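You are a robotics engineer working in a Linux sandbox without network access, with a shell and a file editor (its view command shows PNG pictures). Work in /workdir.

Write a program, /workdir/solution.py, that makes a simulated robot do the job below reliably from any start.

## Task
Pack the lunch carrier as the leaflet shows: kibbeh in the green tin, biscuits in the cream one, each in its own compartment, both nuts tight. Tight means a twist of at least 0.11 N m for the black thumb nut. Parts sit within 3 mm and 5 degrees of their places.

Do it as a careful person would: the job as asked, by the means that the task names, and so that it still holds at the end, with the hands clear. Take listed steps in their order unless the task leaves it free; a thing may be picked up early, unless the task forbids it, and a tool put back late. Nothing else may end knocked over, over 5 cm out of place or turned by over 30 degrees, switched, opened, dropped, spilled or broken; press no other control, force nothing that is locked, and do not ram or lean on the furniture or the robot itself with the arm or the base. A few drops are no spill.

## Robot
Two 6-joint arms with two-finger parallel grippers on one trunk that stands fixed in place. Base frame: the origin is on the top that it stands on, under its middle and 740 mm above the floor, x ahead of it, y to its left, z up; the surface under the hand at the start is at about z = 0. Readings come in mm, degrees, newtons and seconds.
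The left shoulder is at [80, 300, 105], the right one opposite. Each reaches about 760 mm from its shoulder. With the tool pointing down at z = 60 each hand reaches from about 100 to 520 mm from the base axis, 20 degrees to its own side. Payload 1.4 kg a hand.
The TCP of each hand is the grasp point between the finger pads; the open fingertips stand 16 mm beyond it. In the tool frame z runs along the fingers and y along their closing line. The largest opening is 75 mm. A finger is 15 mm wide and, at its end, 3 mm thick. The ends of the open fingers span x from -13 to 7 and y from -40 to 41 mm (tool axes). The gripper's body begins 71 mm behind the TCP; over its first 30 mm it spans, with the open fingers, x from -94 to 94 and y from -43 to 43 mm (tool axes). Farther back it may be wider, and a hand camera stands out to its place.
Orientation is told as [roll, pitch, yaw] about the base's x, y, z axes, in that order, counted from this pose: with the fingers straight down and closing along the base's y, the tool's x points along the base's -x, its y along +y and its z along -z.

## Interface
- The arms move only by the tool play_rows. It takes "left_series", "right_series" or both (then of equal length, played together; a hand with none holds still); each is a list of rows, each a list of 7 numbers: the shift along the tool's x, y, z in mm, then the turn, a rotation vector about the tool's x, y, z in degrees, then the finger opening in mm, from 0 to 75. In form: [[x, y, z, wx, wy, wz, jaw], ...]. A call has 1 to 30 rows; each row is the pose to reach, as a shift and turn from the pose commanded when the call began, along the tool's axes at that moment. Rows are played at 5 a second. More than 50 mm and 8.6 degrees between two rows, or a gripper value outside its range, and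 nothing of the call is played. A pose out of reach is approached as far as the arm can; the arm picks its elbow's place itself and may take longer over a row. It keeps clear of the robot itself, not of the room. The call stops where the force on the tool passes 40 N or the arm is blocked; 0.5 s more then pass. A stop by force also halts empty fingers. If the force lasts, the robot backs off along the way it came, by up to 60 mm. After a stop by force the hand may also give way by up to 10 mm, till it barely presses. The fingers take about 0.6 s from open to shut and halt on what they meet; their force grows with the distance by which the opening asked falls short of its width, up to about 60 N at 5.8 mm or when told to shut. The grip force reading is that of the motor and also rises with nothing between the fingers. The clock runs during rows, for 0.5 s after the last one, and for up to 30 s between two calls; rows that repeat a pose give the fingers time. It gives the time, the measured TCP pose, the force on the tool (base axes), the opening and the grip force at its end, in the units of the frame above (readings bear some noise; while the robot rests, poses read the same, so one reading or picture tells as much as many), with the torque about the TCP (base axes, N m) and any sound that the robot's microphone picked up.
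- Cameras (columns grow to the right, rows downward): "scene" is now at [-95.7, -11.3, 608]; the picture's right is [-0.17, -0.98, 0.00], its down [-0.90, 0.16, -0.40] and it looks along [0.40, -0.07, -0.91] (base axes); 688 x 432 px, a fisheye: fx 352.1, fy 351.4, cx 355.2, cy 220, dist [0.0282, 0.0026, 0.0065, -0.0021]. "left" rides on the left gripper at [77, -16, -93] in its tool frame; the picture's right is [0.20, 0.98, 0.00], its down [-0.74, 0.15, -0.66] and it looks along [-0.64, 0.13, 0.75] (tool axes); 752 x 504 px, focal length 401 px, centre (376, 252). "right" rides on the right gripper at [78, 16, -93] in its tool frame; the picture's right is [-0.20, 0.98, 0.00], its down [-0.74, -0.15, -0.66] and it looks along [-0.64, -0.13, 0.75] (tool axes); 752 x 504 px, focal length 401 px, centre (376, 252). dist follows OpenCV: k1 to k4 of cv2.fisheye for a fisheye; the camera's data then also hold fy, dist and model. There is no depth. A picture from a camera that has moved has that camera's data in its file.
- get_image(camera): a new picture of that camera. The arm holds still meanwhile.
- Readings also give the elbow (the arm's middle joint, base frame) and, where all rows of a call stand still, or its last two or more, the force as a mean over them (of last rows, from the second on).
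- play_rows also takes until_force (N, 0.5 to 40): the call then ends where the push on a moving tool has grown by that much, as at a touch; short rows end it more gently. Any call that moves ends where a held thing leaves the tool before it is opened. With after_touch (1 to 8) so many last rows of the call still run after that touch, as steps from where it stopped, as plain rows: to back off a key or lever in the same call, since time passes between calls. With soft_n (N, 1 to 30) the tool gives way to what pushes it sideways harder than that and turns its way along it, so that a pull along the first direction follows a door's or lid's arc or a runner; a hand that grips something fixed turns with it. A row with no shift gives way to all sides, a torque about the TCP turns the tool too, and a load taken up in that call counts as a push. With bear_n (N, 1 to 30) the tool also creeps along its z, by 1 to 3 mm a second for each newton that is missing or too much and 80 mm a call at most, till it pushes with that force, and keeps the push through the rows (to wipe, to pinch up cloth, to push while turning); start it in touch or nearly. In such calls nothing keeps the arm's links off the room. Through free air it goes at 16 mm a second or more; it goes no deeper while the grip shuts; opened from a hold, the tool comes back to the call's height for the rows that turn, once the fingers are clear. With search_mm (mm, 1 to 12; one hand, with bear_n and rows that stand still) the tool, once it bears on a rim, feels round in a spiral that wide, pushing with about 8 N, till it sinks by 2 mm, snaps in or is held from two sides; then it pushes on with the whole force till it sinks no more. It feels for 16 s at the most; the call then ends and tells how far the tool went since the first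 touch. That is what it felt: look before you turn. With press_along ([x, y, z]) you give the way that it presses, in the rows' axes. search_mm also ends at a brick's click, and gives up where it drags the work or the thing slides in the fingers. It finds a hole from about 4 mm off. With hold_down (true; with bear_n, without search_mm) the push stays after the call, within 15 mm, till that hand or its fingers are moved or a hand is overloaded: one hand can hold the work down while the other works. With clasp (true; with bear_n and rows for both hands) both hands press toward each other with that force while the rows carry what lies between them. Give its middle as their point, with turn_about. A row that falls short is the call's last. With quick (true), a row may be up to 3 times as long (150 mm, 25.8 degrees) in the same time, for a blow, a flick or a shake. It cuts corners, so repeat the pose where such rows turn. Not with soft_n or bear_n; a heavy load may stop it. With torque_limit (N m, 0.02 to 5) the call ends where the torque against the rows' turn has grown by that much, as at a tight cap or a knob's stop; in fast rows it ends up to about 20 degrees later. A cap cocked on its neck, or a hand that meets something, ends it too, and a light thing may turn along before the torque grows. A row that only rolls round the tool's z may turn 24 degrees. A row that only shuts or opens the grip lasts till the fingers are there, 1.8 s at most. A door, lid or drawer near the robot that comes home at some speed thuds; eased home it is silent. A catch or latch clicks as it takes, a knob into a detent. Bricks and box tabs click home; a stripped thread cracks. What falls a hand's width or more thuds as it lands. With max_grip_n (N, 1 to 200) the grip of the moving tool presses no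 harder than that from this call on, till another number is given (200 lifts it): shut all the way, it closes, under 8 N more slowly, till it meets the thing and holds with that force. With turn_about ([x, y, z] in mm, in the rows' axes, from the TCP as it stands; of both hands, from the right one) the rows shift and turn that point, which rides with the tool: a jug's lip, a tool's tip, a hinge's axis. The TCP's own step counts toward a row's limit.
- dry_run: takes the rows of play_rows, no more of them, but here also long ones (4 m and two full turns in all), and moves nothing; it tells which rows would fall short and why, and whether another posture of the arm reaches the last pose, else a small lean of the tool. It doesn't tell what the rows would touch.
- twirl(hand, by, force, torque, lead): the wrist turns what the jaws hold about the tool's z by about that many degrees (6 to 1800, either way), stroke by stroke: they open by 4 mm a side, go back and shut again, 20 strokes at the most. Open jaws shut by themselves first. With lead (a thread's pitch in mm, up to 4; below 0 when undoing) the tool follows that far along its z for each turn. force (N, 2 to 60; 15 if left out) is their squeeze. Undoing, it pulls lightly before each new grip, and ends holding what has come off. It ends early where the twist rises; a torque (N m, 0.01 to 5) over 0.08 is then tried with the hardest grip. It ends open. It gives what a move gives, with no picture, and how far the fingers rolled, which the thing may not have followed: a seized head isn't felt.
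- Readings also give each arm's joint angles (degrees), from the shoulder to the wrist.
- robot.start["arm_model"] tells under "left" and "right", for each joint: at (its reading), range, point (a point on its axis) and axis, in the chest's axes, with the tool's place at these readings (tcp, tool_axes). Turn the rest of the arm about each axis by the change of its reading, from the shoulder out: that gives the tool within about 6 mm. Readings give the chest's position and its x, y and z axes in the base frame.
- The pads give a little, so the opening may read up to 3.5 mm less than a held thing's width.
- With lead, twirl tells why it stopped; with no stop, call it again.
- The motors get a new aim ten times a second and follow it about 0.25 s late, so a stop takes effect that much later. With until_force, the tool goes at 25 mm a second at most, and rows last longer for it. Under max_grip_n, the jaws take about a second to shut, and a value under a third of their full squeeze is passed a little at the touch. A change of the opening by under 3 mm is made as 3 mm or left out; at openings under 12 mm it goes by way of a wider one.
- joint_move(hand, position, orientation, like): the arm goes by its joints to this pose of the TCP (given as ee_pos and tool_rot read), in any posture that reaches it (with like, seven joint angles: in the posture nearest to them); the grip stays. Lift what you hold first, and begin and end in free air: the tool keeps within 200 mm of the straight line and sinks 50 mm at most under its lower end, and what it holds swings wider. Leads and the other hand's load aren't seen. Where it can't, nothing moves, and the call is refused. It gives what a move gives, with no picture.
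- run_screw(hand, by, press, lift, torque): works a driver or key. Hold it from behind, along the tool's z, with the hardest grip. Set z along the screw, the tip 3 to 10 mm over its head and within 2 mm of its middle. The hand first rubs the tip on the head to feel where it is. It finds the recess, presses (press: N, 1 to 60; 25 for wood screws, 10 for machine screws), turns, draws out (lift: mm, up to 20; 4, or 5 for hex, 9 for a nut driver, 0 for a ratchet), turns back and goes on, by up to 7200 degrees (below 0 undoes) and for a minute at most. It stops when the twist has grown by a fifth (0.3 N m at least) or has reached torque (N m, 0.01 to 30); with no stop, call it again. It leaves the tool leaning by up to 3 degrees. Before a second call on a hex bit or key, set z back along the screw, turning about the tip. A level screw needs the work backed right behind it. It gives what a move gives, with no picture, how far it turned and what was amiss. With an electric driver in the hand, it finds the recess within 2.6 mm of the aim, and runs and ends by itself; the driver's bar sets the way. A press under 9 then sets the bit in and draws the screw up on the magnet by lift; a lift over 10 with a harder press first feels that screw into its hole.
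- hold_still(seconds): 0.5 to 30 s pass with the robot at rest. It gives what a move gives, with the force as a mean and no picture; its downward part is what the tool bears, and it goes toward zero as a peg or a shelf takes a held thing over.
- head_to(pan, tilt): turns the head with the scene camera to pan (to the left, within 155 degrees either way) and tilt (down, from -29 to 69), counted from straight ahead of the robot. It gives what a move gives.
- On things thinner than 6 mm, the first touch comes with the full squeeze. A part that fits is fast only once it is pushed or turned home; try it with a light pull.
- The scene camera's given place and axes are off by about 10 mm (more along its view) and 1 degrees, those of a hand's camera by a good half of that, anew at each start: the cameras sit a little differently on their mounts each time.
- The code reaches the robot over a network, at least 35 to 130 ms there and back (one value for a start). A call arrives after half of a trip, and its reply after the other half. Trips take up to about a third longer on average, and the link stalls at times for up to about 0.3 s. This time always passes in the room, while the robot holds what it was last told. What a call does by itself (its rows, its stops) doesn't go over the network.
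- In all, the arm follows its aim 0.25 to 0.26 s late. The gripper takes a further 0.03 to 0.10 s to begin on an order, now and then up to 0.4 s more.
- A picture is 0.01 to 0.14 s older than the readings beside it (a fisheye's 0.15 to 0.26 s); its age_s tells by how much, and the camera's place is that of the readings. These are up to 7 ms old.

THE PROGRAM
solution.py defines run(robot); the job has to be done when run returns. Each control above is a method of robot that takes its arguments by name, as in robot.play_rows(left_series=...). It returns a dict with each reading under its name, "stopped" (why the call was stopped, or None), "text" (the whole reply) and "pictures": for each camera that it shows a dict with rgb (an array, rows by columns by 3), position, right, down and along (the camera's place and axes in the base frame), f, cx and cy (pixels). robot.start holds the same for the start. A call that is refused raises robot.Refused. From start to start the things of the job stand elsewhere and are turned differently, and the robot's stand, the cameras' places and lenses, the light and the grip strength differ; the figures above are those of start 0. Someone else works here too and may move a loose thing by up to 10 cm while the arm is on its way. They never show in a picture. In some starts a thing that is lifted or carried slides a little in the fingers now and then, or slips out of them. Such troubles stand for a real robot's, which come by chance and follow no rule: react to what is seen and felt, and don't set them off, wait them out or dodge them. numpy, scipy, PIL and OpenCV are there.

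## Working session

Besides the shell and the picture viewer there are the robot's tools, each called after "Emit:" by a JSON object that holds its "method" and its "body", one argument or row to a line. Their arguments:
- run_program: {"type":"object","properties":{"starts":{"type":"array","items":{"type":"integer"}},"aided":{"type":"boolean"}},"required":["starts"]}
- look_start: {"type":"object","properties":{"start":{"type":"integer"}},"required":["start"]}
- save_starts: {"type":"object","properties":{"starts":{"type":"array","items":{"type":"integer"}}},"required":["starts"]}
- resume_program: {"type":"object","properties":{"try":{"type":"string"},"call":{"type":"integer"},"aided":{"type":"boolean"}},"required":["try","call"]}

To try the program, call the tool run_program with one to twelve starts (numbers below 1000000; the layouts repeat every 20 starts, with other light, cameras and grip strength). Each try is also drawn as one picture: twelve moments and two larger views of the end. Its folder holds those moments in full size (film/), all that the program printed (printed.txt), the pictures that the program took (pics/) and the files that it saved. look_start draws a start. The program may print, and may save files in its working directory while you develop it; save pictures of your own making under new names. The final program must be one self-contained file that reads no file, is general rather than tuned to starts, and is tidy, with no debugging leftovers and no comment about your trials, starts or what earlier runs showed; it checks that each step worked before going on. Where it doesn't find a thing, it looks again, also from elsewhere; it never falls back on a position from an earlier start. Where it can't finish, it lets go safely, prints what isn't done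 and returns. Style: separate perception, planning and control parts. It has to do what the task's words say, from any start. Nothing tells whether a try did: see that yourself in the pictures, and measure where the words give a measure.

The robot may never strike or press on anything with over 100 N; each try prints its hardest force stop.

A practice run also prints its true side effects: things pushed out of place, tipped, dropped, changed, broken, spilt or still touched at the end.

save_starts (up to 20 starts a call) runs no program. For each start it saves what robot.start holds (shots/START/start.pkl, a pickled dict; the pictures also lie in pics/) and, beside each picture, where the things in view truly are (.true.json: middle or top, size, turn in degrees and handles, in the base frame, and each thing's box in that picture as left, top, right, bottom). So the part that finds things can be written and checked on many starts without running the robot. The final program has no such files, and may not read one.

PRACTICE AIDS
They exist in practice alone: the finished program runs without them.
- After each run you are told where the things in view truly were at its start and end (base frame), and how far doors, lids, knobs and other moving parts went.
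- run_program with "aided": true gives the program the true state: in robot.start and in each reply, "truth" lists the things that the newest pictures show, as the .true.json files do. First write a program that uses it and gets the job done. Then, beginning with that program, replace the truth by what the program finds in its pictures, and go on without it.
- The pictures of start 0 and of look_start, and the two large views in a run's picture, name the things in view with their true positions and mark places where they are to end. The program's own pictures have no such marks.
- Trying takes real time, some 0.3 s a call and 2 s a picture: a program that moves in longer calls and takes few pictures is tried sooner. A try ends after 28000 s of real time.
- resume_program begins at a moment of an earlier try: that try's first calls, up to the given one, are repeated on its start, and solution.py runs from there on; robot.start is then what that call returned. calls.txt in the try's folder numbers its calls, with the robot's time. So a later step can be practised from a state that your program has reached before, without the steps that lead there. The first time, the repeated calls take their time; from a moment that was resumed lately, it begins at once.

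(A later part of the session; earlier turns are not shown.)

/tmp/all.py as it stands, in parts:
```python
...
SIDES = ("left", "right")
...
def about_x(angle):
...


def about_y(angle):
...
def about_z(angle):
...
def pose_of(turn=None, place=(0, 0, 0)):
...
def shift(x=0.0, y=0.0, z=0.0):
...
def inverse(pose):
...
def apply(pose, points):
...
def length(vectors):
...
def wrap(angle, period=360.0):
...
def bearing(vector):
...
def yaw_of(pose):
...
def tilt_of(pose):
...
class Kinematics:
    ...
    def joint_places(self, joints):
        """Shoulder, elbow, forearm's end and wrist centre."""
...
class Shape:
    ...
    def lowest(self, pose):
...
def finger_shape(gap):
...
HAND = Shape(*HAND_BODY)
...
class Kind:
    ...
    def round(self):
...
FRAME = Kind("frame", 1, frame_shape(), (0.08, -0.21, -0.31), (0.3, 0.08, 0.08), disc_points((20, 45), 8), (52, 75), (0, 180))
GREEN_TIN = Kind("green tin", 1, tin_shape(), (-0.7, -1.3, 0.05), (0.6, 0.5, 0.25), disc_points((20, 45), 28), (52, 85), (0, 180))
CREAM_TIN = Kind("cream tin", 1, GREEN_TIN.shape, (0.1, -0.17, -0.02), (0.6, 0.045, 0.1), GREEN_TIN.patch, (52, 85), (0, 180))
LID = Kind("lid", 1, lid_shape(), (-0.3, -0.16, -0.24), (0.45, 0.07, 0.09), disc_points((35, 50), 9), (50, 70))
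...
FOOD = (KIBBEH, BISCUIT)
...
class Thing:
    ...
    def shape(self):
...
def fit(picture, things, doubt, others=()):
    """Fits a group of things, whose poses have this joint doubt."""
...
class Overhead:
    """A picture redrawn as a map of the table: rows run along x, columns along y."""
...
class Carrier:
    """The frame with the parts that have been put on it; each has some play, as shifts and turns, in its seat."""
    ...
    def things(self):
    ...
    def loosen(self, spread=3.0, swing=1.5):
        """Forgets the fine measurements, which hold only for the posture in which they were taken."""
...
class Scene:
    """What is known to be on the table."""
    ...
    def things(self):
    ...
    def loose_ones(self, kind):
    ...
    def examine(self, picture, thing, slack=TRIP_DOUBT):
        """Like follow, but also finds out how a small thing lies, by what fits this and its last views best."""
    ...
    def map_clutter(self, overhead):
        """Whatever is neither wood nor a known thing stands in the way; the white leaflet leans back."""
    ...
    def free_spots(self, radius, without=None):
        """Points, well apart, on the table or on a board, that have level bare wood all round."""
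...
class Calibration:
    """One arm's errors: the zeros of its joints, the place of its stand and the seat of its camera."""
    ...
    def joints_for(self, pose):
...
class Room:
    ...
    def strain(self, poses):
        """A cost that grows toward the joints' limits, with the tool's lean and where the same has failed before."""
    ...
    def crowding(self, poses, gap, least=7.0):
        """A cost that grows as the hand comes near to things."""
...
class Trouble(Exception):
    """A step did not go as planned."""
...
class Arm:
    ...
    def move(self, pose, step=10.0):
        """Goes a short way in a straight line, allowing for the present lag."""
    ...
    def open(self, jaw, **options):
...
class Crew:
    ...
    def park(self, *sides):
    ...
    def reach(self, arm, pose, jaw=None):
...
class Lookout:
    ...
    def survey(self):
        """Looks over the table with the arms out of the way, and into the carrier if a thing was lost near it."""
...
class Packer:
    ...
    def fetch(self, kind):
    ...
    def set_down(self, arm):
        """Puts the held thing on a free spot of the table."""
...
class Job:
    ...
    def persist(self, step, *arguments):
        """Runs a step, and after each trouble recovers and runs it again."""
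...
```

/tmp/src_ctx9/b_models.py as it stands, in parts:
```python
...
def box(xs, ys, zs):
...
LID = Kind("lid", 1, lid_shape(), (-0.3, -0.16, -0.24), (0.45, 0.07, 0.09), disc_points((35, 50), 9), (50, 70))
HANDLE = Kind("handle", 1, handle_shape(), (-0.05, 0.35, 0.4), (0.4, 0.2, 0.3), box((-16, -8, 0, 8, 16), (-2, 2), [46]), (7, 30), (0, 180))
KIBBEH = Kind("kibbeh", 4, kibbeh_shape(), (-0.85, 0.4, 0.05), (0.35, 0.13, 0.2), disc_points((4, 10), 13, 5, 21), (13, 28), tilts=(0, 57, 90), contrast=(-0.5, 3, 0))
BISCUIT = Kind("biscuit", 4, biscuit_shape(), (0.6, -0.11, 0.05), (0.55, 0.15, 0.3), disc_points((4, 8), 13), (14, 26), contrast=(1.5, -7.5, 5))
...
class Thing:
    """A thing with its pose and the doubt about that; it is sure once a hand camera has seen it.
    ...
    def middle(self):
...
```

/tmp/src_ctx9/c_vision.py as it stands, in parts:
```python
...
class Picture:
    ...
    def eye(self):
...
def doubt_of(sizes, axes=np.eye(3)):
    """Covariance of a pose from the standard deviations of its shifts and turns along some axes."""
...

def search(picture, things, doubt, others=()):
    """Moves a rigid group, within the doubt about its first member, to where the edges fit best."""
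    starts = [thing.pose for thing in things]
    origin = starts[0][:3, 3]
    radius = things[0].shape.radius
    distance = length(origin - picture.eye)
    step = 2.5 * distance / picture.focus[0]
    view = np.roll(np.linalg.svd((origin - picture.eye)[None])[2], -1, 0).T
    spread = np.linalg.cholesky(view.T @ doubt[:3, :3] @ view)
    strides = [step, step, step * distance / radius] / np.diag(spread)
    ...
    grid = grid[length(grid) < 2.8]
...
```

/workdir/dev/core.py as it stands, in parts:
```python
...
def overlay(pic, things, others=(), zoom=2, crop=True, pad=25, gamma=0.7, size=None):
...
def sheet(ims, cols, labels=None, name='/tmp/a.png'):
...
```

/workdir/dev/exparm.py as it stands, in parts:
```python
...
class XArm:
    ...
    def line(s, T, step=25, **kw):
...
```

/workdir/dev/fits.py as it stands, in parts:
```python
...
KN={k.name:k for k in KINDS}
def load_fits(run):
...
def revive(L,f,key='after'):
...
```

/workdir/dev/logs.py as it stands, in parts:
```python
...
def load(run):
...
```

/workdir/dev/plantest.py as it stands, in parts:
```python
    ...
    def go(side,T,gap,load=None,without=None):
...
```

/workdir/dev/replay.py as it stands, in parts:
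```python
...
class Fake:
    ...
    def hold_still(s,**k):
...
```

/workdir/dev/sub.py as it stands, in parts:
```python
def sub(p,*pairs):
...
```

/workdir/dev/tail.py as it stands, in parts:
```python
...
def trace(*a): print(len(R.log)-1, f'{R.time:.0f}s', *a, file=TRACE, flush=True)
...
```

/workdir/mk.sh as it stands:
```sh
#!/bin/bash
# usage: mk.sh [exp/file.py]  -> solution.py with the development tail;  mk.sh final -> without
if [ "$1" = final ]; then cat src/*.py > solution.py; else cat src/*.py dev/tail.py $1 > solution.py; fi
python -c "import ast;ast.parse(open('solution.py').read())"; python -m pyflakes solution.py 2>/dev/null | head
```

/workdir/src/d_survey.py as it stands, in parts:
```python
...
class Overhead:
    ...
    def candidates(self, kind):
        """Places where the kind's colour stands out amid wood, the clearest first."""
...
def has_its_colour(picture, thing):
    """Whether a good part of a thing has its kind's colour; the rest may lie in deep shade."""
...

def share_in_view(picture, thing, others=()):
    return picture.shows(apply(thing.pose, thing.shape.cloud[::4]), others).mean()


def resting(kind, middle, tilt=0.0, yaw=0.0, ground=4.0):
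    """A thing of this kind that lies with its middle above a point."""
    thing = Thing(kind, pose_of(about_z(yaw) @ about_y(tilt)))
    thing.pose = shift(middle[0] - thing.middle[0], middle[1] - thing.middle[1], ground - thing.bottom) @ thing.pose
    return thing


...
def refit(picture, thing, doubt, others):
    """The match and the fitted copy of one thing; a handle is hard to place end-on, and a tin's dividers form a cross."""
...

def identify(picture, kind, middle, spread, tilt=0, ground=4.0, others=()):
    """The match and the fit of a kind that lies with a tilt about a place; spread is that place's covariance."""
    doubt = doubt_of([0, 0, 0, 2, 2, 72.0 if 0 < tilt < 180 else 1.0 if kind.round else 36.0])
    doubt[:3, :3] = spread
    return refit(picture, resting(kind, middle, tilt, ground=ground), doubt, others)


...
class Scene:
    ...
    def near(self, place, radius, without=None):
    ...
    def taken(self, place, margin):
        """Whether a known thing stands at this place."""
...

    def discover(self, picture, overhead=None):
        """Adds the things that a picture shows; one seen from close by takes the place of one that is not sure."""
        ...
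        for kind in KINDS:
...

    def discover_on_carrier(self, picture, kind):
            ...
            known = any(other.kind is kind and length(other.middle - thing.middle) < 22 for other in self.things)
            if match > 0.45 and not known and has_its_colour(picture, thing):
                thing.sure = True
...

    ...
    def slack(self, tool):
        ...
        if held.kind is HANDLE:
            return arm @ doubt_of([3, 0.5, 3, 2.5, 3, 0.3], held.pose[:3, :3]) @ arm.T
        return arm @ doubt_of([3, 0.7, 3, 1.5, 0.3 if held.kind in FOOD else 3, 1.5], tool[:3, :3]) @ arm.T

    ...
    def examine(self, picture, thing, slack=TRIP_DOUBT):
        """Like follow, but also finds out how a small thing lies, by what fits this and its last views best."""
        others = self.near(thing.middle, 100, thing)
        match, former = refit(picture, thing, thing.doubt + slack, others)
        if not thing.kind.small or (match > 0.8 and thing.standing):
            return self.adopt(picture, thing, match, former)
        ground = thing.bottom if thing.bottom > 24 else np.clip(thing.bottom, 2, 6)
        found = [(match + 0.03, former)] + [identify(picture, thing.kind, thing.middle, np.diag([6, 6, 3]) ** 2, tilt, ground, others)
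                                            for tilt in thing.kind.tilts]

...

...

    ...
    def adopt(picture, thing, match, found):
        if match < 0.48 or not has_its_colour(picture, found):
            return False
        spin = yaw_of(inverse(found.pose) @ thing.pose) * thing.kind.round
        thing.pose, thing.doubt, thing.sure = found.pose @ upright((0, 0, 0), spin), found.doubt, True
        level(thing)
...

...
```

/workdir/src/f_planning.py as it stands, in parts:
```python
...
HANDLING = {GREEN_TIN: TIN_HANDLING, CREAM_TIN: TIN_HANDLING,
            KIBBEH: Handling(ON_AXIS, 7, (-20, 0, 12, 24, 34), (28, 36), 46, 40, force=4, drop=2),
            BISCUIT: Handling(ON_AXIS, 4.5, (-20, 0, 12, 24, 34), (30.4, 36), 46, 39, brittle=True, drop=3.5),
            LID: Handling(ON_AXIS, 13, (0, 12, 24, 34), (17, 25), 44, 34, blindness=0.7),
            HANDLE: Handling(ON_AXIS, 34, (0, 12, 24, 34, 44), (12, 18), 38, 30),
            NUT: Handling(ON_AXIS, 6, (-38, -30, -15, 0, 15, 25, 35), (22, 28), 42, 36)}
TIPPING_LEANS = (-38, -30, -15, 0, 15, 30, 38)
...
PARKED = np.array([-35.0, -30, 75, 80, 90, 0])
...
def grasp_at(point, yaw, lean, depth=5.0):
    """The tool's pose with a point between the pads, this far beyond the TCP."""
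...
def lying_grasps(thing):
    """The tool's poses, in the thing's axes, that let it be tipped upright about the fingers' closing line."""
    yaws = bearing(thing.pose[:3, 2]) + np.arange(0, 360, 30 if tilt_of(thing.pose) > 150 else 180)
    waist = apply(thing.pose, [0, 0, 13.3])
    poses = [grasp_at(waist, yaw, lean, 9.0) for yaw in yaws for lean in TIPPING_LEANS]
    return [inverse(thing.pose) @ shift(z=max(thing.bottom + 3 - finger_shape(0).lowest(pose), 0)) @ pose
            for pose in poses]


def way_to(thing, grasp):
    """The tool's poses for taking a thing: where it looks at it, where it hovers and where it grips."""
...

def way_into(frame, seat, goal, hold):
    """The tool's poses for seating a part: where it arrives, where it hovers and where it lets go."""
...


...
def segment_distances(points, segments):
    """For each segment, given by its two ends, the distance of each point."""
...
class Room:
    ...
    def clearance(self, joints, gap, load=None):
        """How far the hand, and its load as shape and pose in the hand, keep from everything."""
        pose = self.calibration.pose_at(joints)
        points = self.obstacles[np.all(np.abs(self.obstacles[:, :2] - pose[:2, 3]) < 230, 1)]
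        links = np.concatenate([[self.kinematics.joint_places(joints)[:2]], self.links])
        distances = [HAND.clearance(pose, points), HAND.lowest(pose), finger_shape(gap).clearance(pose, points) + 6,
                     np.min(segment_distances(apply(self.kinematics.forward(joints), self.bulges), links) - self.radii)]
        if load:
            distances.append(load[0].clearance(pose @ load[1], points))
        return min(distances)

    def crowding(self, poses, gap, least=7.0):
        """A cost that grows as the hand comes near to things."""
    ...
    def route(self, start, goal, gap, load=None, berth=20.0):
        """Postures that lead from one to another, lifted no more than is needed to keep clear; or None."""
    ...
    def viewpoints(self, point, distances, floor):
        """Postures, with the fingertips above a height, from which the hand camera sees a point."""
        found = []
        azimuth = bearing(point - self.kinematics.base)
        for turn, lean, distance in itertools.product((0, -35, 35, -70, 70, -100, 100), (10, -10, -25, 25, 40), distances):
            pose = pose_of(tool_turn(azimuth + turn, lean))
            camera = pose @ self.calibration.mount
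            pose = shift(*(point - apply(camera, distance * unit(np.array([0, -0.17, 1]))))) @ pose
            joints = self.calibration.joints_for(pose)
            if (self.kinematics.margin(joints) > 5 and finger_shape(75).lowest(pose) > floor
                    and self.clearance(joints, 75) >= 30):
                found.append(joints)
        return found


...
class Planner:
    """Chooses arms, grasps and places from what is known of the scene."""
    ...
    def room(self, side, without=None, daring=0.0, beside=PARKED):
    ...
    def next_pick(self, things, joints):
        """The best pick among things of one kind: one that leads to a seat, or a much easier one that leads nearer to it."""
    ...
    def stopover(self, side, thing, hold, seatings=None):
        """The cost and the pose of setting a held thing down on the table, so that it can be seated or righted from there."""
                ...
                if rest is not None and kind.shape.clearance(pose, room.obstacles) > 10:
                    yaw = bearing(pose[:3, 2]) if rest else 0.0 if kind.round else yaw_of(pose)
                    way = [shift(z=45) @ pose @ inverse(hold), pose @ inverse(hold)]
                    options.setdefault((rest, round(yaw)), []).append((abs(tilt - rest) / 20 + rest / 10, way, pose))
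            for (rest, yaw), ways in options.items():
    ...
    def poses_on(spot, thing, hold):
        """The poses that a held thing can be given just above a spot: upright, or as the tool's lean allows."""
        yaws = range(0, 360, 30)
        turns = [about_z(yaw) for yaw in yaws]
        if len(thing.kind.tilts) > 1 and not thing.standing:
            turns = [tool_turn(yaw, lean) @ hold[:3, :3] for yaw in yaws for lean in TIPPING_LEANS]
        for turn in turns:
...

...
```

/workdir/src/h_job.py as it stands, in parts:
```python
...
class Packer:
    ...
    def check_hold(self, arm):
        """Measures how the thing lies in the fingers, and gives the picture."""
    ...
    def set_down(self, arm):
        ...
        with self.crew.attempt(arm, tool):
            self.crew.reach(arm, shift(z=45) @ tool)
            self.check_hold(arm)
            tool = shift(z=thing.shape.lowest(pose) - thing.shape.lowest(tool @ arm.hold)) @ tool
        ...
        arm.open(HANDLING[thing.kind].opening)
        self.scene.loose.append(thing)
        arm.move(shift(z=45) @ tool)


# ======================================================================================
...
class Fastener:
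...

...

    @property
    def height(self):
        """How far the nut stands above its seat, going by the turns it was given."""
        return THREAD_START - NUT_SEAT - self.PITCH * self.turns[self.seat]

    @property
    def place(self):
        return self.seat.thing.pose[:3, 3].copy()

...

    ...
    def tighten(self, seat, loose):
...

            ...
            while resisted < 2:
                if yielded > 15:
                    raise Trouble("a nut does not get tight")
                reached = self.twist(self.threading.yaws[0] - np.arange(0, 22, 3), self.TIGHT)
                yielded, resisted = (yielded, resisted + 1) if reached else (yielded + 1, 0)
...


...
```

```bash
cd /workdir; cp -r src /tmp/src_042; cat dev/sub.py; python - <<'E'
exec(open('/workdir/dev/sub.py').read())
sub('src/b_models.py',
'box((-16, -8, 0, 8, 16), (-2, 2), [46]), (7, 30), (0, 180))',
'box((-16, -8, 0, 8, 16), (-2, 2), [46]), (7, 30), (0, 180), tilts=(0, 94))',
'''    @property
    def bottom(self):''','''    @property
    def heart(self):
        """The middle of its coloured patch."""
        return apply(self.pose, self.kind.patch.mean(0))

    @property
    def bottom(self):''')
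sub('src/c_vision.py',
'''def search(picture, things, doubt, others=()):
    """Moves a rigid group, within the doubt about its first member, to where the edges fit best."""
    starts = [thing.pose for thing in things]
    origin = starts[0][:3, 3]
''','''def search(picture, things, doubt, others=(), origin=None):
    """Moves a rigid group, within the doubt about its first member, to where the edges fit best."""
    starts = [thing.pose for thing in things]
    origin = starts[0][:3, 3] if origin is None else origin
''')
sub('src/d_survey.py',
'''def share_in_view(''','''def convincing(picture, thing, match, least):
    """Whether a fit matches well enough and has the right colour, which a gloss may hide on a small thing close by."""
    return match > least and (picture.close and thing.kind.small and match > 0.82 or has_its_colour(picture, thing))


def share_in_view(''',
'''def resting(kind, middle, tilt=0.0, yaw=0.0, ground=4.0):
    """A thing of this kind that lies with its middle above a point."""
    thing = Thing(kind, pose_of(about_z(yaw) @ about_y(tilt)))
    thing.pose = shift(middle[0] - thing.middle[0], middle[1] - thing.middle[1], ground - thing.bottom) @ thing.pose
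''','''def resting(kind, place, tilt=0.0, yaw=0.0, ground=4.0):
    """A thing of this kind that lies with its heart above a place."""
    thing = Thing(kind, pose_of(about_z(yaw) @ about_x(tilt)))
    thing.pose = shift(*(place[:2] - thing.heart[:2]), ground - thing.bottom) @ thing.pose
''',
'''def identify(picture, kind, middle, spread, tilt=0, ground=4.0, others=()):
    """The match and the fit of a kind that lies with a tilt about a place; spread is that place's covariance."""
    doubt = doubt_of([0, 0, 0, 2, 2, 72.0 if 0 < tilt < 180 else 1.0 if kind.round else 36.0])
    doubt[:3, :3] = spread
    return refit(picture, resting(kind, middle, tilt, ground=ground), doubt, others)
''','''def identify(picture, kind, place, spread, tilt=0, ground=4.0, others=()):
    """The match and the fit of a kind that lies with a tilt about a place; spread is that place's covariance."""
    thing = resting(kind, place, tilt, ground=ground)
    swing = 1.0 if kind.round else 36.0
    if 0 < tilt < 180:
        search(picture, [thing], block_diag(spread, 0, 0, 72 ** 2), others, thing.heart)
        swing = 8.0
    return refit(picture, thing, block_diag(spread, 2 ** 2, 2 ** 2, swing ** 2), others)
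''',
'''            found = []
            for place, score in overhead.candidates(kind)[:kind.count + 4]:
                if self.taken(place, 6) or min(length(place - (60, y)) for y in (300, -300)) > 585:
                    continue
                ray = np.append(place, 16) - picture.eye
                spread = np.diag([4.5, 4.5, 1.5]) ** 2 + 16 * np.outer(ray, ray) / ray[2] ** 2
                match, thing = identify(picture, kind, place, spread, others=self.near(place, 120))
                errors = sum(other is kind and length(where - thing.middle) < 25 for other, where in self.mistakes)
                if match > 0.45 and has_its_colour(picture, thing) and share_in_view(picture, thing) > 0.6:
                    found.append((score * match ** 2 * 0.3 ** errors, thing))
            for merit, thing in sorted(found, key=lambda pair: -pair[0]):
''','''            for merit, thing in sorted(self.sightings(overhead, kind), key=lambda pair: -pair[0]):
''',
'''    def discover(self, picture, overhead=None):''','''    def sightings(self, overhead, kind):
        """What may be things of this kind, each with its merit; small ones pass as standing however they lie."""
        picture = overhead.picture
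        least = 0.6 if picture.close and kind not in (HANDLE, BISCUIT) else 0.45
        for (spot, score), tilt in itertools.product(overhead.candidates(kind)[:kind.count + 4], (0,) if kind.small else kind.tilts):
            ray = resting(kind, spot).heart - picture.eye
            place = picture.eye + ray * (resting(kind, spot, tilt).heart[2] - picture.eye[2]) / ray[2]
            if self.taken(place, 6) or min(length(place[:2] - (60, y)) for y in (300, -300)) > 585:
                continue
            spread = np.diag([4.5, 4.5, 1.5]) ** 2 + 16 * np.outer(ray, ray) / ray[2] ** 2
            match, thing = identify(picture, kind, place, spread, tilt, others=self.near(place, 120))
            errors = sum(other is kind and length(where - thing.middle) < 25 for other, where in self.mistakes)
            if convincing(picture, thing, match, least) and share_in_view(picture, thing) > 0.6:
                yield score * match ** 2 * 0.3 ** errors, thing

    def discover(self, picture, overhead=None):''',
'''            if match > 0.45 and not known and has_its_colour(picture, thing):''','''            if not known and convincing(picture, thing, match, 0.45):''',
'''            return arm @ doubt_of([3, 0.5, 3, 2.5, 3, 0.3], held.pose[:3, :3]) @ arm.T''',
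'''            along, across = held.pose[:3, 0], tool[:3, 1]
            return arm @ doubt_of([3, 0.5, 3, 2.5, 3, 0.3], np.stack([along, across, np.cross(along, across)], 1)) @ arm.T''',
'''but also finds out how a small thing lies,''','''but also finds out anew how the thing lies,''',
'''        if not thing.kind.small or (match > 0.8 and thing.standing):''','''        if match > 0.8 and thing.standing:''',
'''identify(picture, thing.kind, thing.middle, np.diag([6, 6, 3])''','''identify(picture, thing.kind, thing.heart, np.diag([6, 6, 3])''',
'''        if match < 0.48 or not has_its_colour(picture, found):
            return False
        spin = yaw_of(inverse(found.pose) @ thing.pose) * thing.kind.round
''','''        if not convincing(picture, found, match, 0.48):
            return False
        spin = yaw_of(inverse(found.pose) @ thing.pose)
        spin -= 0 if thing.kind.round else wrap(spin, 180)
''')
sub('src/f_planning.py',
'''    """The tool's poses, in the thing's axes, that let it be tipped upright about the fingers' closing line."""
    yaws = bearing(thing.pose[:3, 2]) + np.arange(0, 360, 30 if tilt_of(thing.pose) > 150 else 180)
    waist = apply(thing.pose, [0, 0, 13.3])
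    poses = [grasp_at(waist, yaw, lean, 9.0) for yaw in yaws for lean in TIPPING_LEANS]
''','''    """The tool's poses, in the thing's axes, from which it can be righted.

    A small thing is tipped about the fingers' closing line; the handle is taken by its grip, and the hand is laid over.
    """
    if thing.kind is HANDLE:
        heading, waist, leans = yaw_of(thing.pose), thing.heart, HANDLING[HANDLE].leans[:3]
    else:
        heading, waist, leans = bearing(thing.pose[:3, 2]), apply(thing.pose, [0, 0, 13.3]), TIPPING_LEANS
    yaws = heading + np.arange(0, 360, 30 if tilt_of(thing.pose) > 150 else 180)
    poses = [grasp_at(waist, yaw, lean, 9.0) for yaw in yaws for lean in leans]
''',
'''def way_into(frame''','''def way_down(tool):
    """The tool's poses for putting a thing down: where it arrives and lets go, and two on its way out.

    A hand that is laid over has a finger under the thing, and draws back before it rises.
    """
    clear = tool if tilt_of(tool) > 120 else tool @ shift(z=-35)
    return [shift(z=45) @ clear, clear, shift(z=45) @ tool, tool]


def way_into(frame''',
'''                    yaw = bearing(pose[:3, 2]) if rest else 0.0 if kind.round else yaw_of(pose)
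                    way = [shift(z=45) @ pose @ inverse(hold), pose @ inverse(hold)]
''','''                    yaw = bearing(pose[:3, 2]) + 90 if rest else 0.0 if kind.round else yaw_of(pose)
                    way = way_down(pose @ inverse(hold))
''',
'''        """The poses that a held thing can be given just above a spot: upright, or as the tool's lean allows."""
        yaws = range(0, 360, 30)
        turns = [about_z(yaw) for yaw in yaws]
        if len(thing.kind.tilts) > 1 and not thing.standing:
''','''        """The poses that a held thing can be given just above a spot: all but upright, or as the tool's lean allows."""
        yaws = range(0, 360, 30)
        turns = [about_z(yaw) @ about_x(roll) for yaw in yaws for roll in ((0, -12, 12) if thing.kind is HANDLE else (0,))]
        if thing.kind.small and len(thing.kind.tilts) > 1 and not thing.standing:
''')
sub('src/f_planning.py','''    """The tool's poses for putting a thing down: where it arrives and lets go, and two on its way out.

    A hand that is laid over has a finger under the thing, and draws back before it rises.
''','''    """The tool's poses for putting a thing down: where it ends, whence it rises, where it arrives and where it lets go.

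    A hand that is laid over has a finger under the thing, and draws back before it rises.
''')
sub('src/h_job.py',
'''            self.crew.reach(arm, shift(z=45) @ tool)
            self.check_hold(arm)''','''            self.crew.reach(arm, way_down(tool)[2])
            self.check_hold(arm)''',
'''        self.scene.loose.append(thing)
        arm.move(shift(z=45) @ tool)
''','''        self.scene.loose.append(thing)
        for pose in way_down(tool)[1::-1]:
            arm.move(pose)
''',
'''                if yielded > 15:''','''                if yielded > 24:''',
'''np.arange(0, 22, 3), self.TIGHT)''','''np.arange(0, 13, 3), self.TIGHT)''')
E
./mk.sh; python dev/names.py; cat dev/core.py | head -30; cat dev/plantest.py
```

```text
def sub(p,*pairs):
    p='/workdir/'+p; s=open(p).read()
    for a,b in zip(pairs[::2],pairs[1::2]):
        assert s.count(a)==1,(p,s.count(a),a)
        s=s.replace(a,b)
    open(p,'w').write(s)
undefined self in top
unused restore
import glob, sys, os
sys.path.insert(0,'/workdir/dev')
exec(compile(''.join(open(f).read() for f in sorted(glob.glob('/workdir/src/*.py'))),'/tmp/all.py','exec'))
open('/tmp/all.py','w').write(''.join(open(f).read() for f in sorted(glob.glob('/workdir/src/*.py'))))
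import pickle, json, time, logs
from PIL import Image
np.set_printoptions(suppress=True, precision=2, linewidth=200)
def overlay(pic, things, others=(), zoom=2, crop=True, pad=25, gamma=0.7, size=None):
    o = Outline(pic, things, others); im = (255*(pic.rgb/255)**gamma).astype(np.uint8)
    lo = np.maximum(o.pixels.min(0)-pad, 0).astype(int) if crop and len(o.pixels) else np.zeros(2, int); hi = np.minimum(o.pixels.max(0)+pad, pic.size).astype(int) if crop and len(o.pixels) else pic.size
    if size: zoom = min(size[0]/(hi-lo)[0], size[1]/(hi-lo)[1])
    im = cv2.resize(im[lo[1]:hi[1], lo[0]:hi[0]], None, fx=zoom, fy=zoom, interpolation=cv2.INTER_CUBIC)
    for p, out in zip((o.pixels-lo+.5)*zoom-.5, o.outer): cv2.circle(im, tuple((p*16).round().astype(int)), 14, (255,0,255) if out else (0,255,255), -1, cv2.LINE_AA, 4)
    return im[::-1, ::-1] if pic.distortion is None else im
def sheet(ims, cols, labels=None, name='/tmp/a.png'):
    w = max(i.shape[1] for i in ims); h = max(i.shape[0] for i in ims); S = np.zeros((h*((len(ims)+cols-1)//cols), w*cols, 3), np.uint8)
    for k, im in enumerate(ims):
        y, x = (k//cols)*h, (k%cols)*w; S[y:y+im.shape[0], x:x+im.shape[1]] = im
        if labels: cv2.putText(S, str(labels[k]), (x+3, y+13), 0, 0.45, (255,255,0), 1)
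    Image.fromarray(S).save(name)
exec(open('/workdir/dev/dataset.py').read())
H={'frame':56,'green tin':20,'cream tin':20,'lid':14,'handle':27,'nut':9.5,'kibbeh':13,'biscuit':13}
EXTRA={3:[(155,-346,9.5)],7:[],11:[(150,-400,9.5)],19:[(186,-408,9.5)]}
def true_scene(s):
    _,pic,tr=next(start_pics([s])); sc=Scene()
    for k in KINDS:
        for t in truth_of(k,tr):
            R=about_z(t['yaw'])@about_y(t['tilt'] if k.small else 0)
            if k is KIBBEH and t['tilt']>100: R=R@about_y(180)
            sc.add(Thing(k,pose_of(R,np.array(t['centre'])-R@[0,0,H[k.name]])))
    for p in EXTRA.get(s%20,[]):
        if sc.lacking(NUT)>0: sc.add(Thing(NUT,upright(np.array(p)-[0,0,9.5])))
    pic.blockers=pic.blockers[:2]; o=Overhead(pic); sc.map_clutter(o)
    sc.clutter=sc.clutter[(sc.clutter[:,0]>440)&(sc.clutter[:,2]!=55)]
    o.wooden|=(np.abs(o.PLACES[...,1])<450)&(o.PLACES[...,0]<450)
    return sc
def desc(T,side):
    k=Kinematics(side); q=k.solve(T); return f'lean{np.degrees(np.arcsin(-T[2,0]))*1:.0f} m{k.margin(q):.0f}'
FAIL=[]
for s in map(int,sys.argv[1:]):
    sc=true_scene(s); cal={x:Calibration(x) for x in SIDES}; P=Planner(sc,cal); out=[]; t0=time.time(); J={x:PARKED for x in SIDES}
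    def go(side,T,gap,load=None,without=None):
        q0=J[side]; q=cal[side].joints_for(T); r=P.room(side,without).route(J[side],q,gap,load); J[side]=q
        if r is None: out.append('NOROUTE'); FAIL.append((s,side,q0,q,gap,load,P.room(side,without)))
    for seat in sc.carrier.seats:
        kind=seat.kind
        for n in range(5):
            if not sc.loose_ones(kind): out.append('MISSING'); break
            pk=P.next_pick(sc.loose_ones(kind),J)
            if pk is None: out.append(f'{kind.name[:3]}:NONE'); sc.loose.remove(sc.loose_ones(kind)[0]); break
            other=SIDES[pk.side=='left']; J[other]=PARKED; h=HANDLING[kind]
            way=way_to(pk.thing,pk.grasp); go(pk.side,way[0],h.opening); J[pk.side]=cal[pk.side].joints_for(way[1]); hold=inverse(pk.grasp)
            c,ch=P.seating(pk.side,kind,hold)
            if ch:
                w=way_into(sc.carrier.frame,*ch,hold); go(pk.side,w[0],h.release,(kind.shape,hold),pk.thing)
                out.append(f'{kind.name[:3]}:{pk.side[0].upper()}{180-tilt_of(way[2]):.0f}({pk.cost:.1f})'); sc.loose.remove(pk.thing); ch[0].thing=pk.thing; sc.carrier.loosen(); J[pk.side]=cal[pk.side].joints_for(w[0]); break
            pose=P.stopover(pk.side,pk.thing,hold)[1]; go(pk.side,shift(z=45)@pose@pk.grasp,h.release,(kind.shape,hold),pk.thing)
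            tl=tilt_of(pose); m=apply(pose,kind.shape.middle); out.append(f'{kind.name[:3]}:{pk.side[0].upper()}->({m[0]:.0f},{m[1]:.0f},t{tl:.0f})')
            pk.thing.pose=resting(kind,m,0 if tl<45 else 90,yaw_of(pose) if tl<45 else bearing(pose[:3,2]),kind.shape.lowest(pose)-1).pose
    for seat in sc.carrier.seats[-2:]:
        if seat.thing:
            th=P.threading(seat.thing); out.append('NOTHREAD' if th is None else f'thr:{th.side[0].upper()}{180-tilt_of(th.grasp):.0f}x{len(th.yaws)}({th.cost:.1f})')
    print(s,f'{time.time()-t0:.0f}s',' '.join(out),flush=True)
```

```bash
cd /workdir; python - <<'E'
exec(open('/workdir/dev/sub.py').read())
s=open('src/f_planning.py').read(); a=s.index('def way_down'); b=s.index('def way_into')
s=s[:a]+'''def way_out(tool):
    """The tool's poses for leaving a thing that it has put down; a hand that is laid over draws back before it rises."""
    if tilt_of(tool) > 120:
        return [shift(z=45) @ tool]
    drawn = tool @ shift(z=-35)
    return [drawn, shift(z=45) @ drawn]


'''+s[b:]
open('src/f_planning.py','w').write(s)
sub('src/f_planning.py','way = way_down(pose @ inverse(hold))','way = [*way_out(pose @ inverse(hold)), pose @ inverse(hold)]')
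sub('src/h_job.py','way_down(tool)[2]','shift(z=45) @ tool','for pose in way_down(tool)[1::-1]:','for pose in way_out(tool):')
E
cat > dev/lyingtest.py <<'E'
exec(open('/workdir/dev/fits.py').read().split("if __name__")[0])
L,F,S=load_fits('042_start67'); print([(k,v['name']) for k,v in S.items() if 740<k<800])
s=S[785]
def scene():
    sc=Scene(); sc.clutter=s['clutter']; sc.loose=[Thing(KN[k],T,d,True) for k,T,d in s['loose'] if k!='handle']; sc.carrier=Carrier(Thing(FRAME,s['frame']))
    for seat,(T,full) in zip(sc.carrier.seats,s['seats']): seat.pose=T; seat.thing=Thing(seat.kind,T) if full else None
    sc.carrier.loosen(); return sc
ims=[]
for call in (782,789):
    f=[f for f in F if f['call']==call][0]; pic,_,_=revive(L,f)
    sc=scene(); t0=time.time(); o=Overhead(pic)
    for m,t in sc.sightings(o,HANDLE): print(call,round(m,3),t.middle,tilt_of(t.pose),yaw_of(t.pose))
    sc.discover(pic,o); print(time.time()-t0); h=sc.loose_ones(HANDLE)[0]; ims.append(overlay(pic,[h],size=(430,430)))
    if call==782: h0=h; sc0=sc; sc.map_clutter(o); sc.clutter=s['clutter']
t0=time.time(); print(sc0.examine(pic,h0),h0.middle,tilt_of(h0.pose),yaw_of(h0.pose),h0.bottom,time.time()-t0); ims.append(overlay(pic,[h0],size=(430,430)))
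sheet(ims,3)
cal={x:Calibration(x) for x in SIDES}; P=Planner(sc0,cal); J={x:PARKED for x in SIDES}
t0=time.time(); pk=P.next_pick([h0],J); print(pk.side,pk.cost,time.time()-t0)
way=way_to(h0,pk.grasp); print(cal[pk.side].joints_for(way[2]))
c,pose=P.stopover(pk.side,h0,inverse(pk.grasp)); tool=pose@pk.grasp; print(c,pose[:3,3],tilt_of(pose),tilt_of(tool),cal[pk.side].joints_for(tool),HAND.lowest(tool),finger_shape(38).lowest(tool))
print(P.room(pk.side,h0).route(cal[pk.side].joints_for(way[1]),cal[pk.side].joints_for(shift(z=45)@tool),15,(HANDLE.shape,inverse(pk.grasp))))
E
python dev/lyingtest.py
```

```text
[(757, 'handle'), (785, 'handle'), (791, 'handle')]
782 0.156 [ 290.57 -331.56   29.38] 1.8563892912060076 -1.7244149828405584
782 0.361 [ 332.79 -332.05   12.75] 94.22741127374024 2.3346733405291724
782 0.031 [122.6  268.98  12.42] 95.28576262367915 -45.987808272883036
3.181074380874634
789 0.356 [ 329.05 -330.31   14.91] 92.18102689825464 1.0738757061952884
79.72137379646301
True [ 329.   -330.31   14.93] 92.15112368180426 1.0873471749976829 1.2285609344163948 18.470828771591187
right 0.981585614720978 1.5513801574707031
[-10.14   3.09 124.38  40.75  87.68 -10.99]
13.926945842640427 [296.43 105.    11.27] 11.999999999999988 99.52629597366905 [ 80.43  38.24 116.98 -43.08 153.95 -67.42] 23.090184380267175 23.246918050889356
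[array([-10.14,   0.64, 119.34,  48.24,  87.68, -10.99]), array([-10.14,   0.64, 119.34,  48.24,  87.68, -10.99]), array([-10.14,  -2.14, 111.79,  55.23,  88.19, -10.99]), array([ 80.43,  21.46, 108.94,  -9.27, 139.88, -67.42]), array([ 80.43,  30.9 , 115.69, -34.45, 153.95, -67.42]), array([ 80.43,  30.9 , 115.69, -34.45, 153.95, -67.42])]
```

View /tmp/a.png

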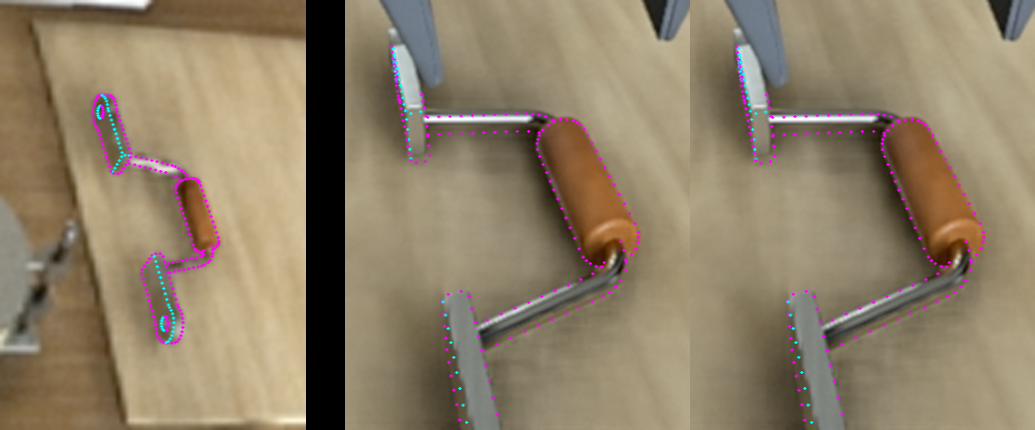

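```bash
cd /workdir; python - <<'E'
exec(open('/workdir/dev/sub.py').read())
sub('src/f_planning.py',
'''        links = np.concatenate([[self.kinematics.joint_places(joints)[:2]], self.links])
''','''        places = self.kinematics.joint_places(joints)
        links = np.concatenate([[places[:2]], self.links])
''',
'''        if load:
            distances.append(load[0].clearance(pose @ load[1], points))
''','''        if load:
            distances.append(load[0].clearance(pose @ load[1], points))
        if places[2, 2] < 190:
            distances.append(segment_distances(self.obstacles, np.array([places[1:3], places[2:]])).min() - 52)
''',
'"""How far the hand, and its load as shape and pose in the hand, keep from everything."""','"""How far the hand, its load (as shape and pose in the hand) and a low forearm keep from everything."""')
E
cat > /tmp/t.py <<'E'
exec(open('/workdir/dev/lyingtest.py').read().split("ims=[]")[0])
f=[f for f in F if f['call']==789][0]; pic,_,_=revive(L,f); ims=[]
for dz in (-4,0,4):
  for dx in (-4,0,4):
    t=resting(HANDLE,np.array([330.+dx,-352]),94,2,4+dz); r=fit(pic,[t],doubt_of([2,2,2,2,2,2]))
    print(dz,dx,round(r.overall,2),t.middle,t.bottom,tilt_of(t.pose),yaw_of(t.pose),t.pose[2,0]*57); ims.append((r.overall,overlay(pic,[t],size=(430,430))))
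sheet([i for m,i in sorted(ims,key=lambda x:-x[0])[:3]],3)
E
python /tmp/t.py
```

```text
[(757, 'handle'), (785, 'handle'), (791, 'handle')]
-4 -4 0.58 [ 325.21 -330.64   13.97] 1.8539570215018149 92.0809213978913 1.0551166096005384 -1.4113496092367799
-4 0 0.73 [ 329.44 -330.38   14.54] 1.1195486244885302 92.06369624601068 1.0586978395408686 -2.3440085731245635
-4 4 0.73 [ 329.65 -330.41   14.33] 1.029238505705921 92.05336448634893 1.043015181942995 -2.2599647715715427
0 -4 0.68 [ 329.77 -330.25   15.46] 5.437665184270951 93.10253350733811 1.1768739897045735 -0.17865479676252838
0 0 0.73 [ 329.11 -330.33   14.86] 1.3240088471051088 92.14399776282073 1.0730130420921864 -2.455052639255664
0 4 0.73 [ 329.42 -330.37   14.55] 1.0948307469509206 92.07911543275402 1.056766450401472 -2.3763479646724726
4 -4 0.67 [ 329.47 -330.21   15.85] 6.015602699624742 93.49297039012413 1.2382171560413027 -0.14276452830829267
4 0 0.73 [ 329.08 -330.24   15.24] 2.2742077505157745 92.09143095720643 1.1408863524864081 -2.0232262045299385
4 4 0.69 [ 330.39 -330.35   15.14] 4.801591023954039 93.236225830872 1.1151556461791345 0.4366411555646603
```

View /tmp/a.png

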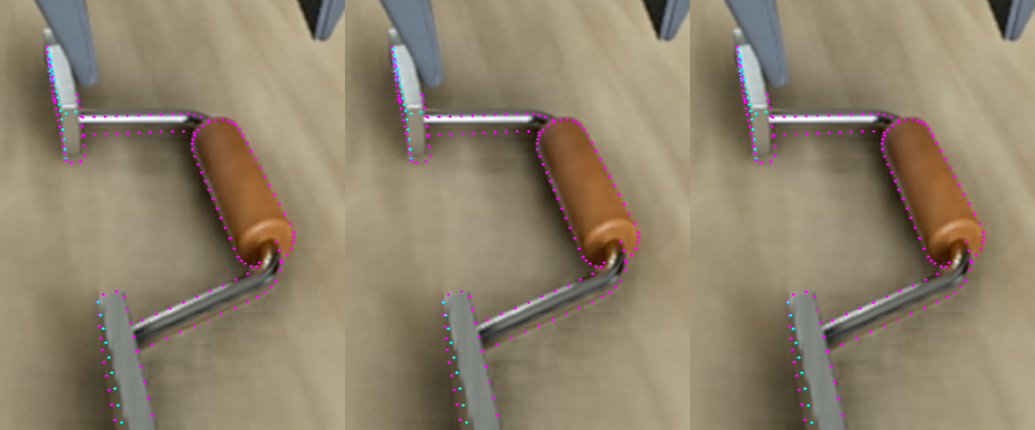

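```bash
cd /workdir
cat > exp/l1.py <<'E'

def topple(job, rng):
    sc, P, crew = job.scene, job.crew.planner, job.crew
    arm = next(a for a in crew.arms.values() if a.hold is not None); room = P.room(arm.side)
    spots = sc.free_spots(45)
    for _ in range(400):
        spot = spots[rng.integers(len(spots))]
        tool = pose_of(about_z(rng.uniform(0, 360)) @ about_x(rng.choice([-40, 40])), spot + [0, 0, 55]) @ inverse(arm.hold)
        if room.strain([tool]) < 9 and room.crowding([tool], 75) < 0.1 and HANDLE.shape.clearance(tool @ arm.hold, room.obstacles) > 25: break
    crew.reach(arm, tool); arm.open(75); arm.hold = sc.held = None
    R.hold_still(seconds=1); job.lookout.survey(); trace('TOPPLED', R.things('handle'))
def hold_upright(job):
    sc = job.scene
    for _ in range(8):
        if sc.held is None: job.packer.fetch(HANDLE)
        for arm in job.crew.arms.values():
            if arm.hold is not None:
                if sc.held.standing and tilt_of(inverse(arm.hold)) > 120: return
                job.packer.set_down(arm); trace('RIGHTED?')
    raise Trouble('no')
def experiment(R):
    job = Job(R); job.persist(job.lookout.begin); rng = np.random.default_rng(int(R.start['left_ee_pos'][0] * 10))
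    car = job.scene.carrier; car.seats = [s for s in car.seats if s.kind not in FOOD]
    for kind in (GREEN_TIN, CREAM_TIN, LID): job.persist(job.packer.fill, kind, 0)
    for n in range(3):
        job.persist(hold_upright, job); trace('UPRIGHT', n); topple(job, rng)
    job.persist(job.packer.fill, HANDLE, 0); job.crew.park()
E
./mk.sh exp/l1.py; python dev/names.py
```

```text
undefined self in top
unused restore
```

Emit:
{"method": "run_program", "body": {
  "starts": [27,33,22],
  "aided": true
}}

```text
start 27: the program ran to its end; ended at 1005 s after 763 calls; force stops 0; side effects: none; picture: runs/043_start27/film.png
truly, at the start (base frame, mm): lunch carrier frame middle [251.0, -147.0, 56.0], turned -89.0 degrees; enamel tin middle [245.0, 150.0, 28.0], turned 161.0 degrees; enamel tin middle [426.0, 100.0, 28.0], turned -90.0 degrees; kibbeh ball middle [214.0, -300.0, 21.0], turned -106.0 degrees; maamoul biscuit middle [237.0, -373.0, 21.0], turned -90.0 degrees; kibbeh ball middle [391.0, -405.0, 21.0], turned 71.0 degrees; maamoul biscuit middle [357.0, -485.0, 21.0], turned -90.0 degrees; kibbeh ball middle [408.0, -140.0, 13.0], turned 74.0 degrees; maamoul biscuit middle [369.0, -284.0, 21.0], turned -18.0 degrees; kibbeh ball middle [427.0, -224.0, 13.0], turned -95.0 degrees; maamoul biscuit middle [480.0, -354.0, 21.0], turned -162.0 degrees; carrier lid middle [461.0, -507.0, 22.0], turned 82.0 degrees; carrying handle middle [315.0, -483.0, 35.0], turned -90.0 degrees; black thumb nut middle [227.0, -439.0, 18.0], turned -74.0 degrees; black thumb nut middle [156.0, -355.0, 10.0], turned 174.0 degrees; yellow t-shirt middle [310.0, 367.0, 36.0], its own corners (two of the hem, then the upper outer ends) [[241.0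, 373.0, 1.0], [304.0, 362.0, 1.0], [367.0, 306.0, 12.0], [251.0, 423.0, 4.0]], the middle of its top edge [396.0, 364.0, 2.0], 17% lying open
truly, at the end (base frame, mm): lunch carrier frame middle [252.0, -147.0, 56.0], turned -89.0 degrees; enamel tin middle [253.0, -147.0, 28.0], turned 91.0 degrees; enamel tin middle [252.0, -147.0, 68.0], turned -89.0 degrees; kibbeh ball middle [214.0, -300.0, 21.0], turned -106.0 degrees; maamoul biscuit middle [237.0, -373.0, 21.0], turned -90.0 degrees; kibbeh ball middle [391.0, -405.0, 21.0], turned 71.0 degrees; maamoul biscuit middle [357.0, -485.0, 21.0], turned -90.0 degrees; kibbeh ball middle [408.0, -140.0, 13.0], turned 74.0 degrees; maamoul biscuit middle [369.0, -284.0, 21.0], turned -18.0 degrees; kibbeh ball middle [427.0, -224.0, 13.0], turned -95.0 degrees; maamoul biscuit middle [480.0, -354.0, 21.0], turned -162.0 degrees; carrier lid middle [251.0, -147.0, 96.0], turned 142.0 degrees; carrying handle middle [252.0, -146.0, 119.0], turned 91.0 degrees; black thumb nut middle [227.0, -439.0, 18.0], turned -74.0 degrees; black thumb nut middle [156.0, -355.0, 10.0], turned 174.0 degrees; yellow t-shirt middle [310.0, 367.0, 36.0], its own corners (two of the hem, then the upper outer ends) [[241.0, 373.0, 1.0], [304.0, 362.0, 1.0], [367.0, 306.0, 12.0], [251.0, 423.0, 4.0]], the middle of its top edge [396.0, 364.0, 2.0], 17% lying open

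start 33: the program ran to its end; ended at 575 s after 333 calls; force stops 0; side effects: lunch handle is still touched; picture: runs/043_start33/film.png
truly, at the start (base frame, mm): lunch carrier frame middle [311.0, -58.0, 56.0], turned -84.0 degrees; enamel tin middle [246.0, 229.0, 28.0], turned 85.0 degrees; enamel tin middle [416.0, 184.0, 28.0], turned -91.0 degrees; kibbeh ball middle [136.0, -163.0, 13.0], turned 63.0 degrees; maamoul biscuit middle [260.0, -364.0, 21.0], turned -48.0 degrees; kibbeh ball middle [307.0, -208.0, 21.0], turned -90.0 degrees; maamoul biscuit middle [307.0, -273.0, 21.0], turned -90.0 degrees; kibbeh ball middle [377.0, -208.0, 21.0], turned -90.0 degrees; maamoul biscuit middle [377.0, -273.0, 21.0], turned -90.0 degrees; kibbeh ball middle [428.0, -23.0, 13.0], turned 104.0 degrees; maamoul biscuit middle [449.0, -107.0, 13.0], turned -85.0 degrees; carrier lid middle [481.0, -385.0, 22.0], turned -150.0 degrees; carrying handle middle [315.0, -383.0, 35.0], turned -90.0 degrees; black thumb nut middle [209.0, -337.0, 18.0], turned -88.0 degrees; black thumb nut middle [122.0, -436.0, 10.0], turned 116.0 degrees; pastry board middle [345.0, -328.0, 4.0], turned -90.0 degrees
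truly, at the end (base frame, mm): lunch carrier frame middle [311.0, -58.0, 56.0], turned -84.0 degrees; enamel tin middle [311.0, -59.0, 28.0], turned -84.0 degrees; enamel tin middle [311.0, -59.0, 68.0], turned -84.0 degrees; kibbeh ball middle [136.0, -163.0, 13.0], turned 63.0 degrees; maamoul biscuit middle [260.0, -364.0, 21.0], turned -48.0 degrees; kibbeh ball middle [307.0, -208.0, 21.0], turned -90.0 degrees; maamoul biscuit middle [307.0, -273.0, 21.0], turned -90.0 degrees; kibbeh ball middle [377.0, -208.0, 21.0], turned -90.0 degrees; maamoul biscuit middle [377.0, -273.0, 21.0], turned -90.0 degrees; kibbeh ball middle [428.0, -23.0, 13.0], turned 104.0 degrees; maamoul biscuit middle [449.0, -107.0, 13.0], turned -85.0 degrees; carrier lid middle [311.0, -59.0, 96.0], turned -95.0 degrees; carrying handle middle [491.0, -294.0, 52.0], turned -86.0 degrees; black thumb nut middle [209.0, -337.0, 18.0], turned -88.0 degrees; black thumb nut middle [122.0, -436.0, 10.0], turned 116.0 degrees; pastry board middle [345.0, -328.0, 4.0], turned -90.0 degrees
~~~~~~~~~^^^
  File "solution.py", line 2706, in experiment
    job.persist(hold_upright, job); trace('UPRIGHT', n); topple(job, rng)
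    ~~~~~~~~~~~^^^^^^^^^^^^^^^^^^^
  File "solution.py", line 2539, in persist
    raise Failure(reason)
<run_path>.Failure: there is no place to put the handle down

start 22: the program ran to its end; ended at 2192 s after 576 calls; force stops 0; side effects: none; picture: runs/043_start22/film.png
truly, at the start (base frame, mm): lunch carrier frame middle [326.0, 207.0, 56.0], turned -47.0 degrees; enamel tin middle [292.0, 542.0, 28.0], turned 175.0 degrees; enamel tin middle [494.0, 513.0, 28.0], turned -180.0 degrees; kibbeh ball middle [124.0, 69.0, 13.0], turned -16.0 degrees; maamoul biscuit middle [237.0, -23.0, 21.0], turned -90.0 degrees; kibbeh ball middle [307.0, 42.0, 21.0], turned -90.0 degrees; maamoul biscuit middle [307.0, -23.0, 21.0], turned -90.0 degrees; kibbeh ball middle [377.0, 42.0, 21.0], turned -90.0 degrees; maamoul biscuit middle [377.0, -23.0, 21.0], turned -90.0 degrees; kibbeh ball middle [460.0, -13.0, 21.0], turned -162.0 degrees; maamoul biscuit middle [471.0, 160.0, 13.0], turned 73.0 degrees; carrier lid middle [465.0, -181.0, 22.0], turned 87.0 degrees; carrying handle middle [315.0, -133.0, 35.0], turned -90.0 degrees; black thumb nut middle [222.0, -116.0, 18.0], turned -22.0 degrees; black thumb nut middle [102.0, -26.0, 10.0], turned 108.0 degrees; napkin middle [335.0, -338.0, 17.0], its own corners [[328.0, -306.0, 1.0], [415.0, -334.0, 1.0], [340.0, -263.0, 27.0], [216.0, -285.0, 2.0]], 25% lying open
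truly, at the end (base frame, mm): lunch carrier frame middle [326.0, 207.0, 56.0], turned -47.0 degrees; enamel tin middle [327.0, 208.0, 28.0], turned 133.0 degrees; enamel tin middle [327.0, 208.0, 68.0], turned 133.0 degrees; kibbeh ball middle [124.0, 69.0, 13.0], turned -16.0 degrees; maamoul biscuit middle [237.0, -23.0, 21.0], turned -90.0 degrees; kibbeh ball middle [307.0, 42.0, 21.0], turned -90.0 degrees; maamoul biscuit middle [307.0, -23.0, 21.0], turned -90.0 degrees; kibbeh ball middle [377.0, 42.0, 21.0], turned -90.0 degrees; maamoul biscuit middle [377.0, -23.0, 21.0], turned -90.0 degrees; kibbeh ball middle [460.0, -13.0, 21.0], turned -162.0 degrees; maamoul biscuit middle [471.0, 160.0, 13.0], turned 73.0 degrees; carrier lid middle [326.0, 207.0, 96.0], turned -180.0 degrees; carrying handle middle [412.0, -143.0, 17.0], turned -156.0 degrees; black thumb nut middle [222.0, -116.0, 18.0], turned -22.0 degrees; black thumb nut middle [102.0, -26.0, 10.0], turned 108.0 degrees; tin board middle [350.0, 450.0, 4.0], turned -90.0 degrees
ookout.search(kind)
    ~~~~~~~~~~~~~~~~~~~^^^^^^
  File "solution.py", line 2627, in g
    try: r = f(self, *a, **k)
             ~^^^^^^^^^^^^^^^
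  File "solution.py", line 2113, in search
    raise Failure(f"a {kind.name} is nowhere to be seen")
<run_path>.Failure: a handle is nowhere to be seen
```

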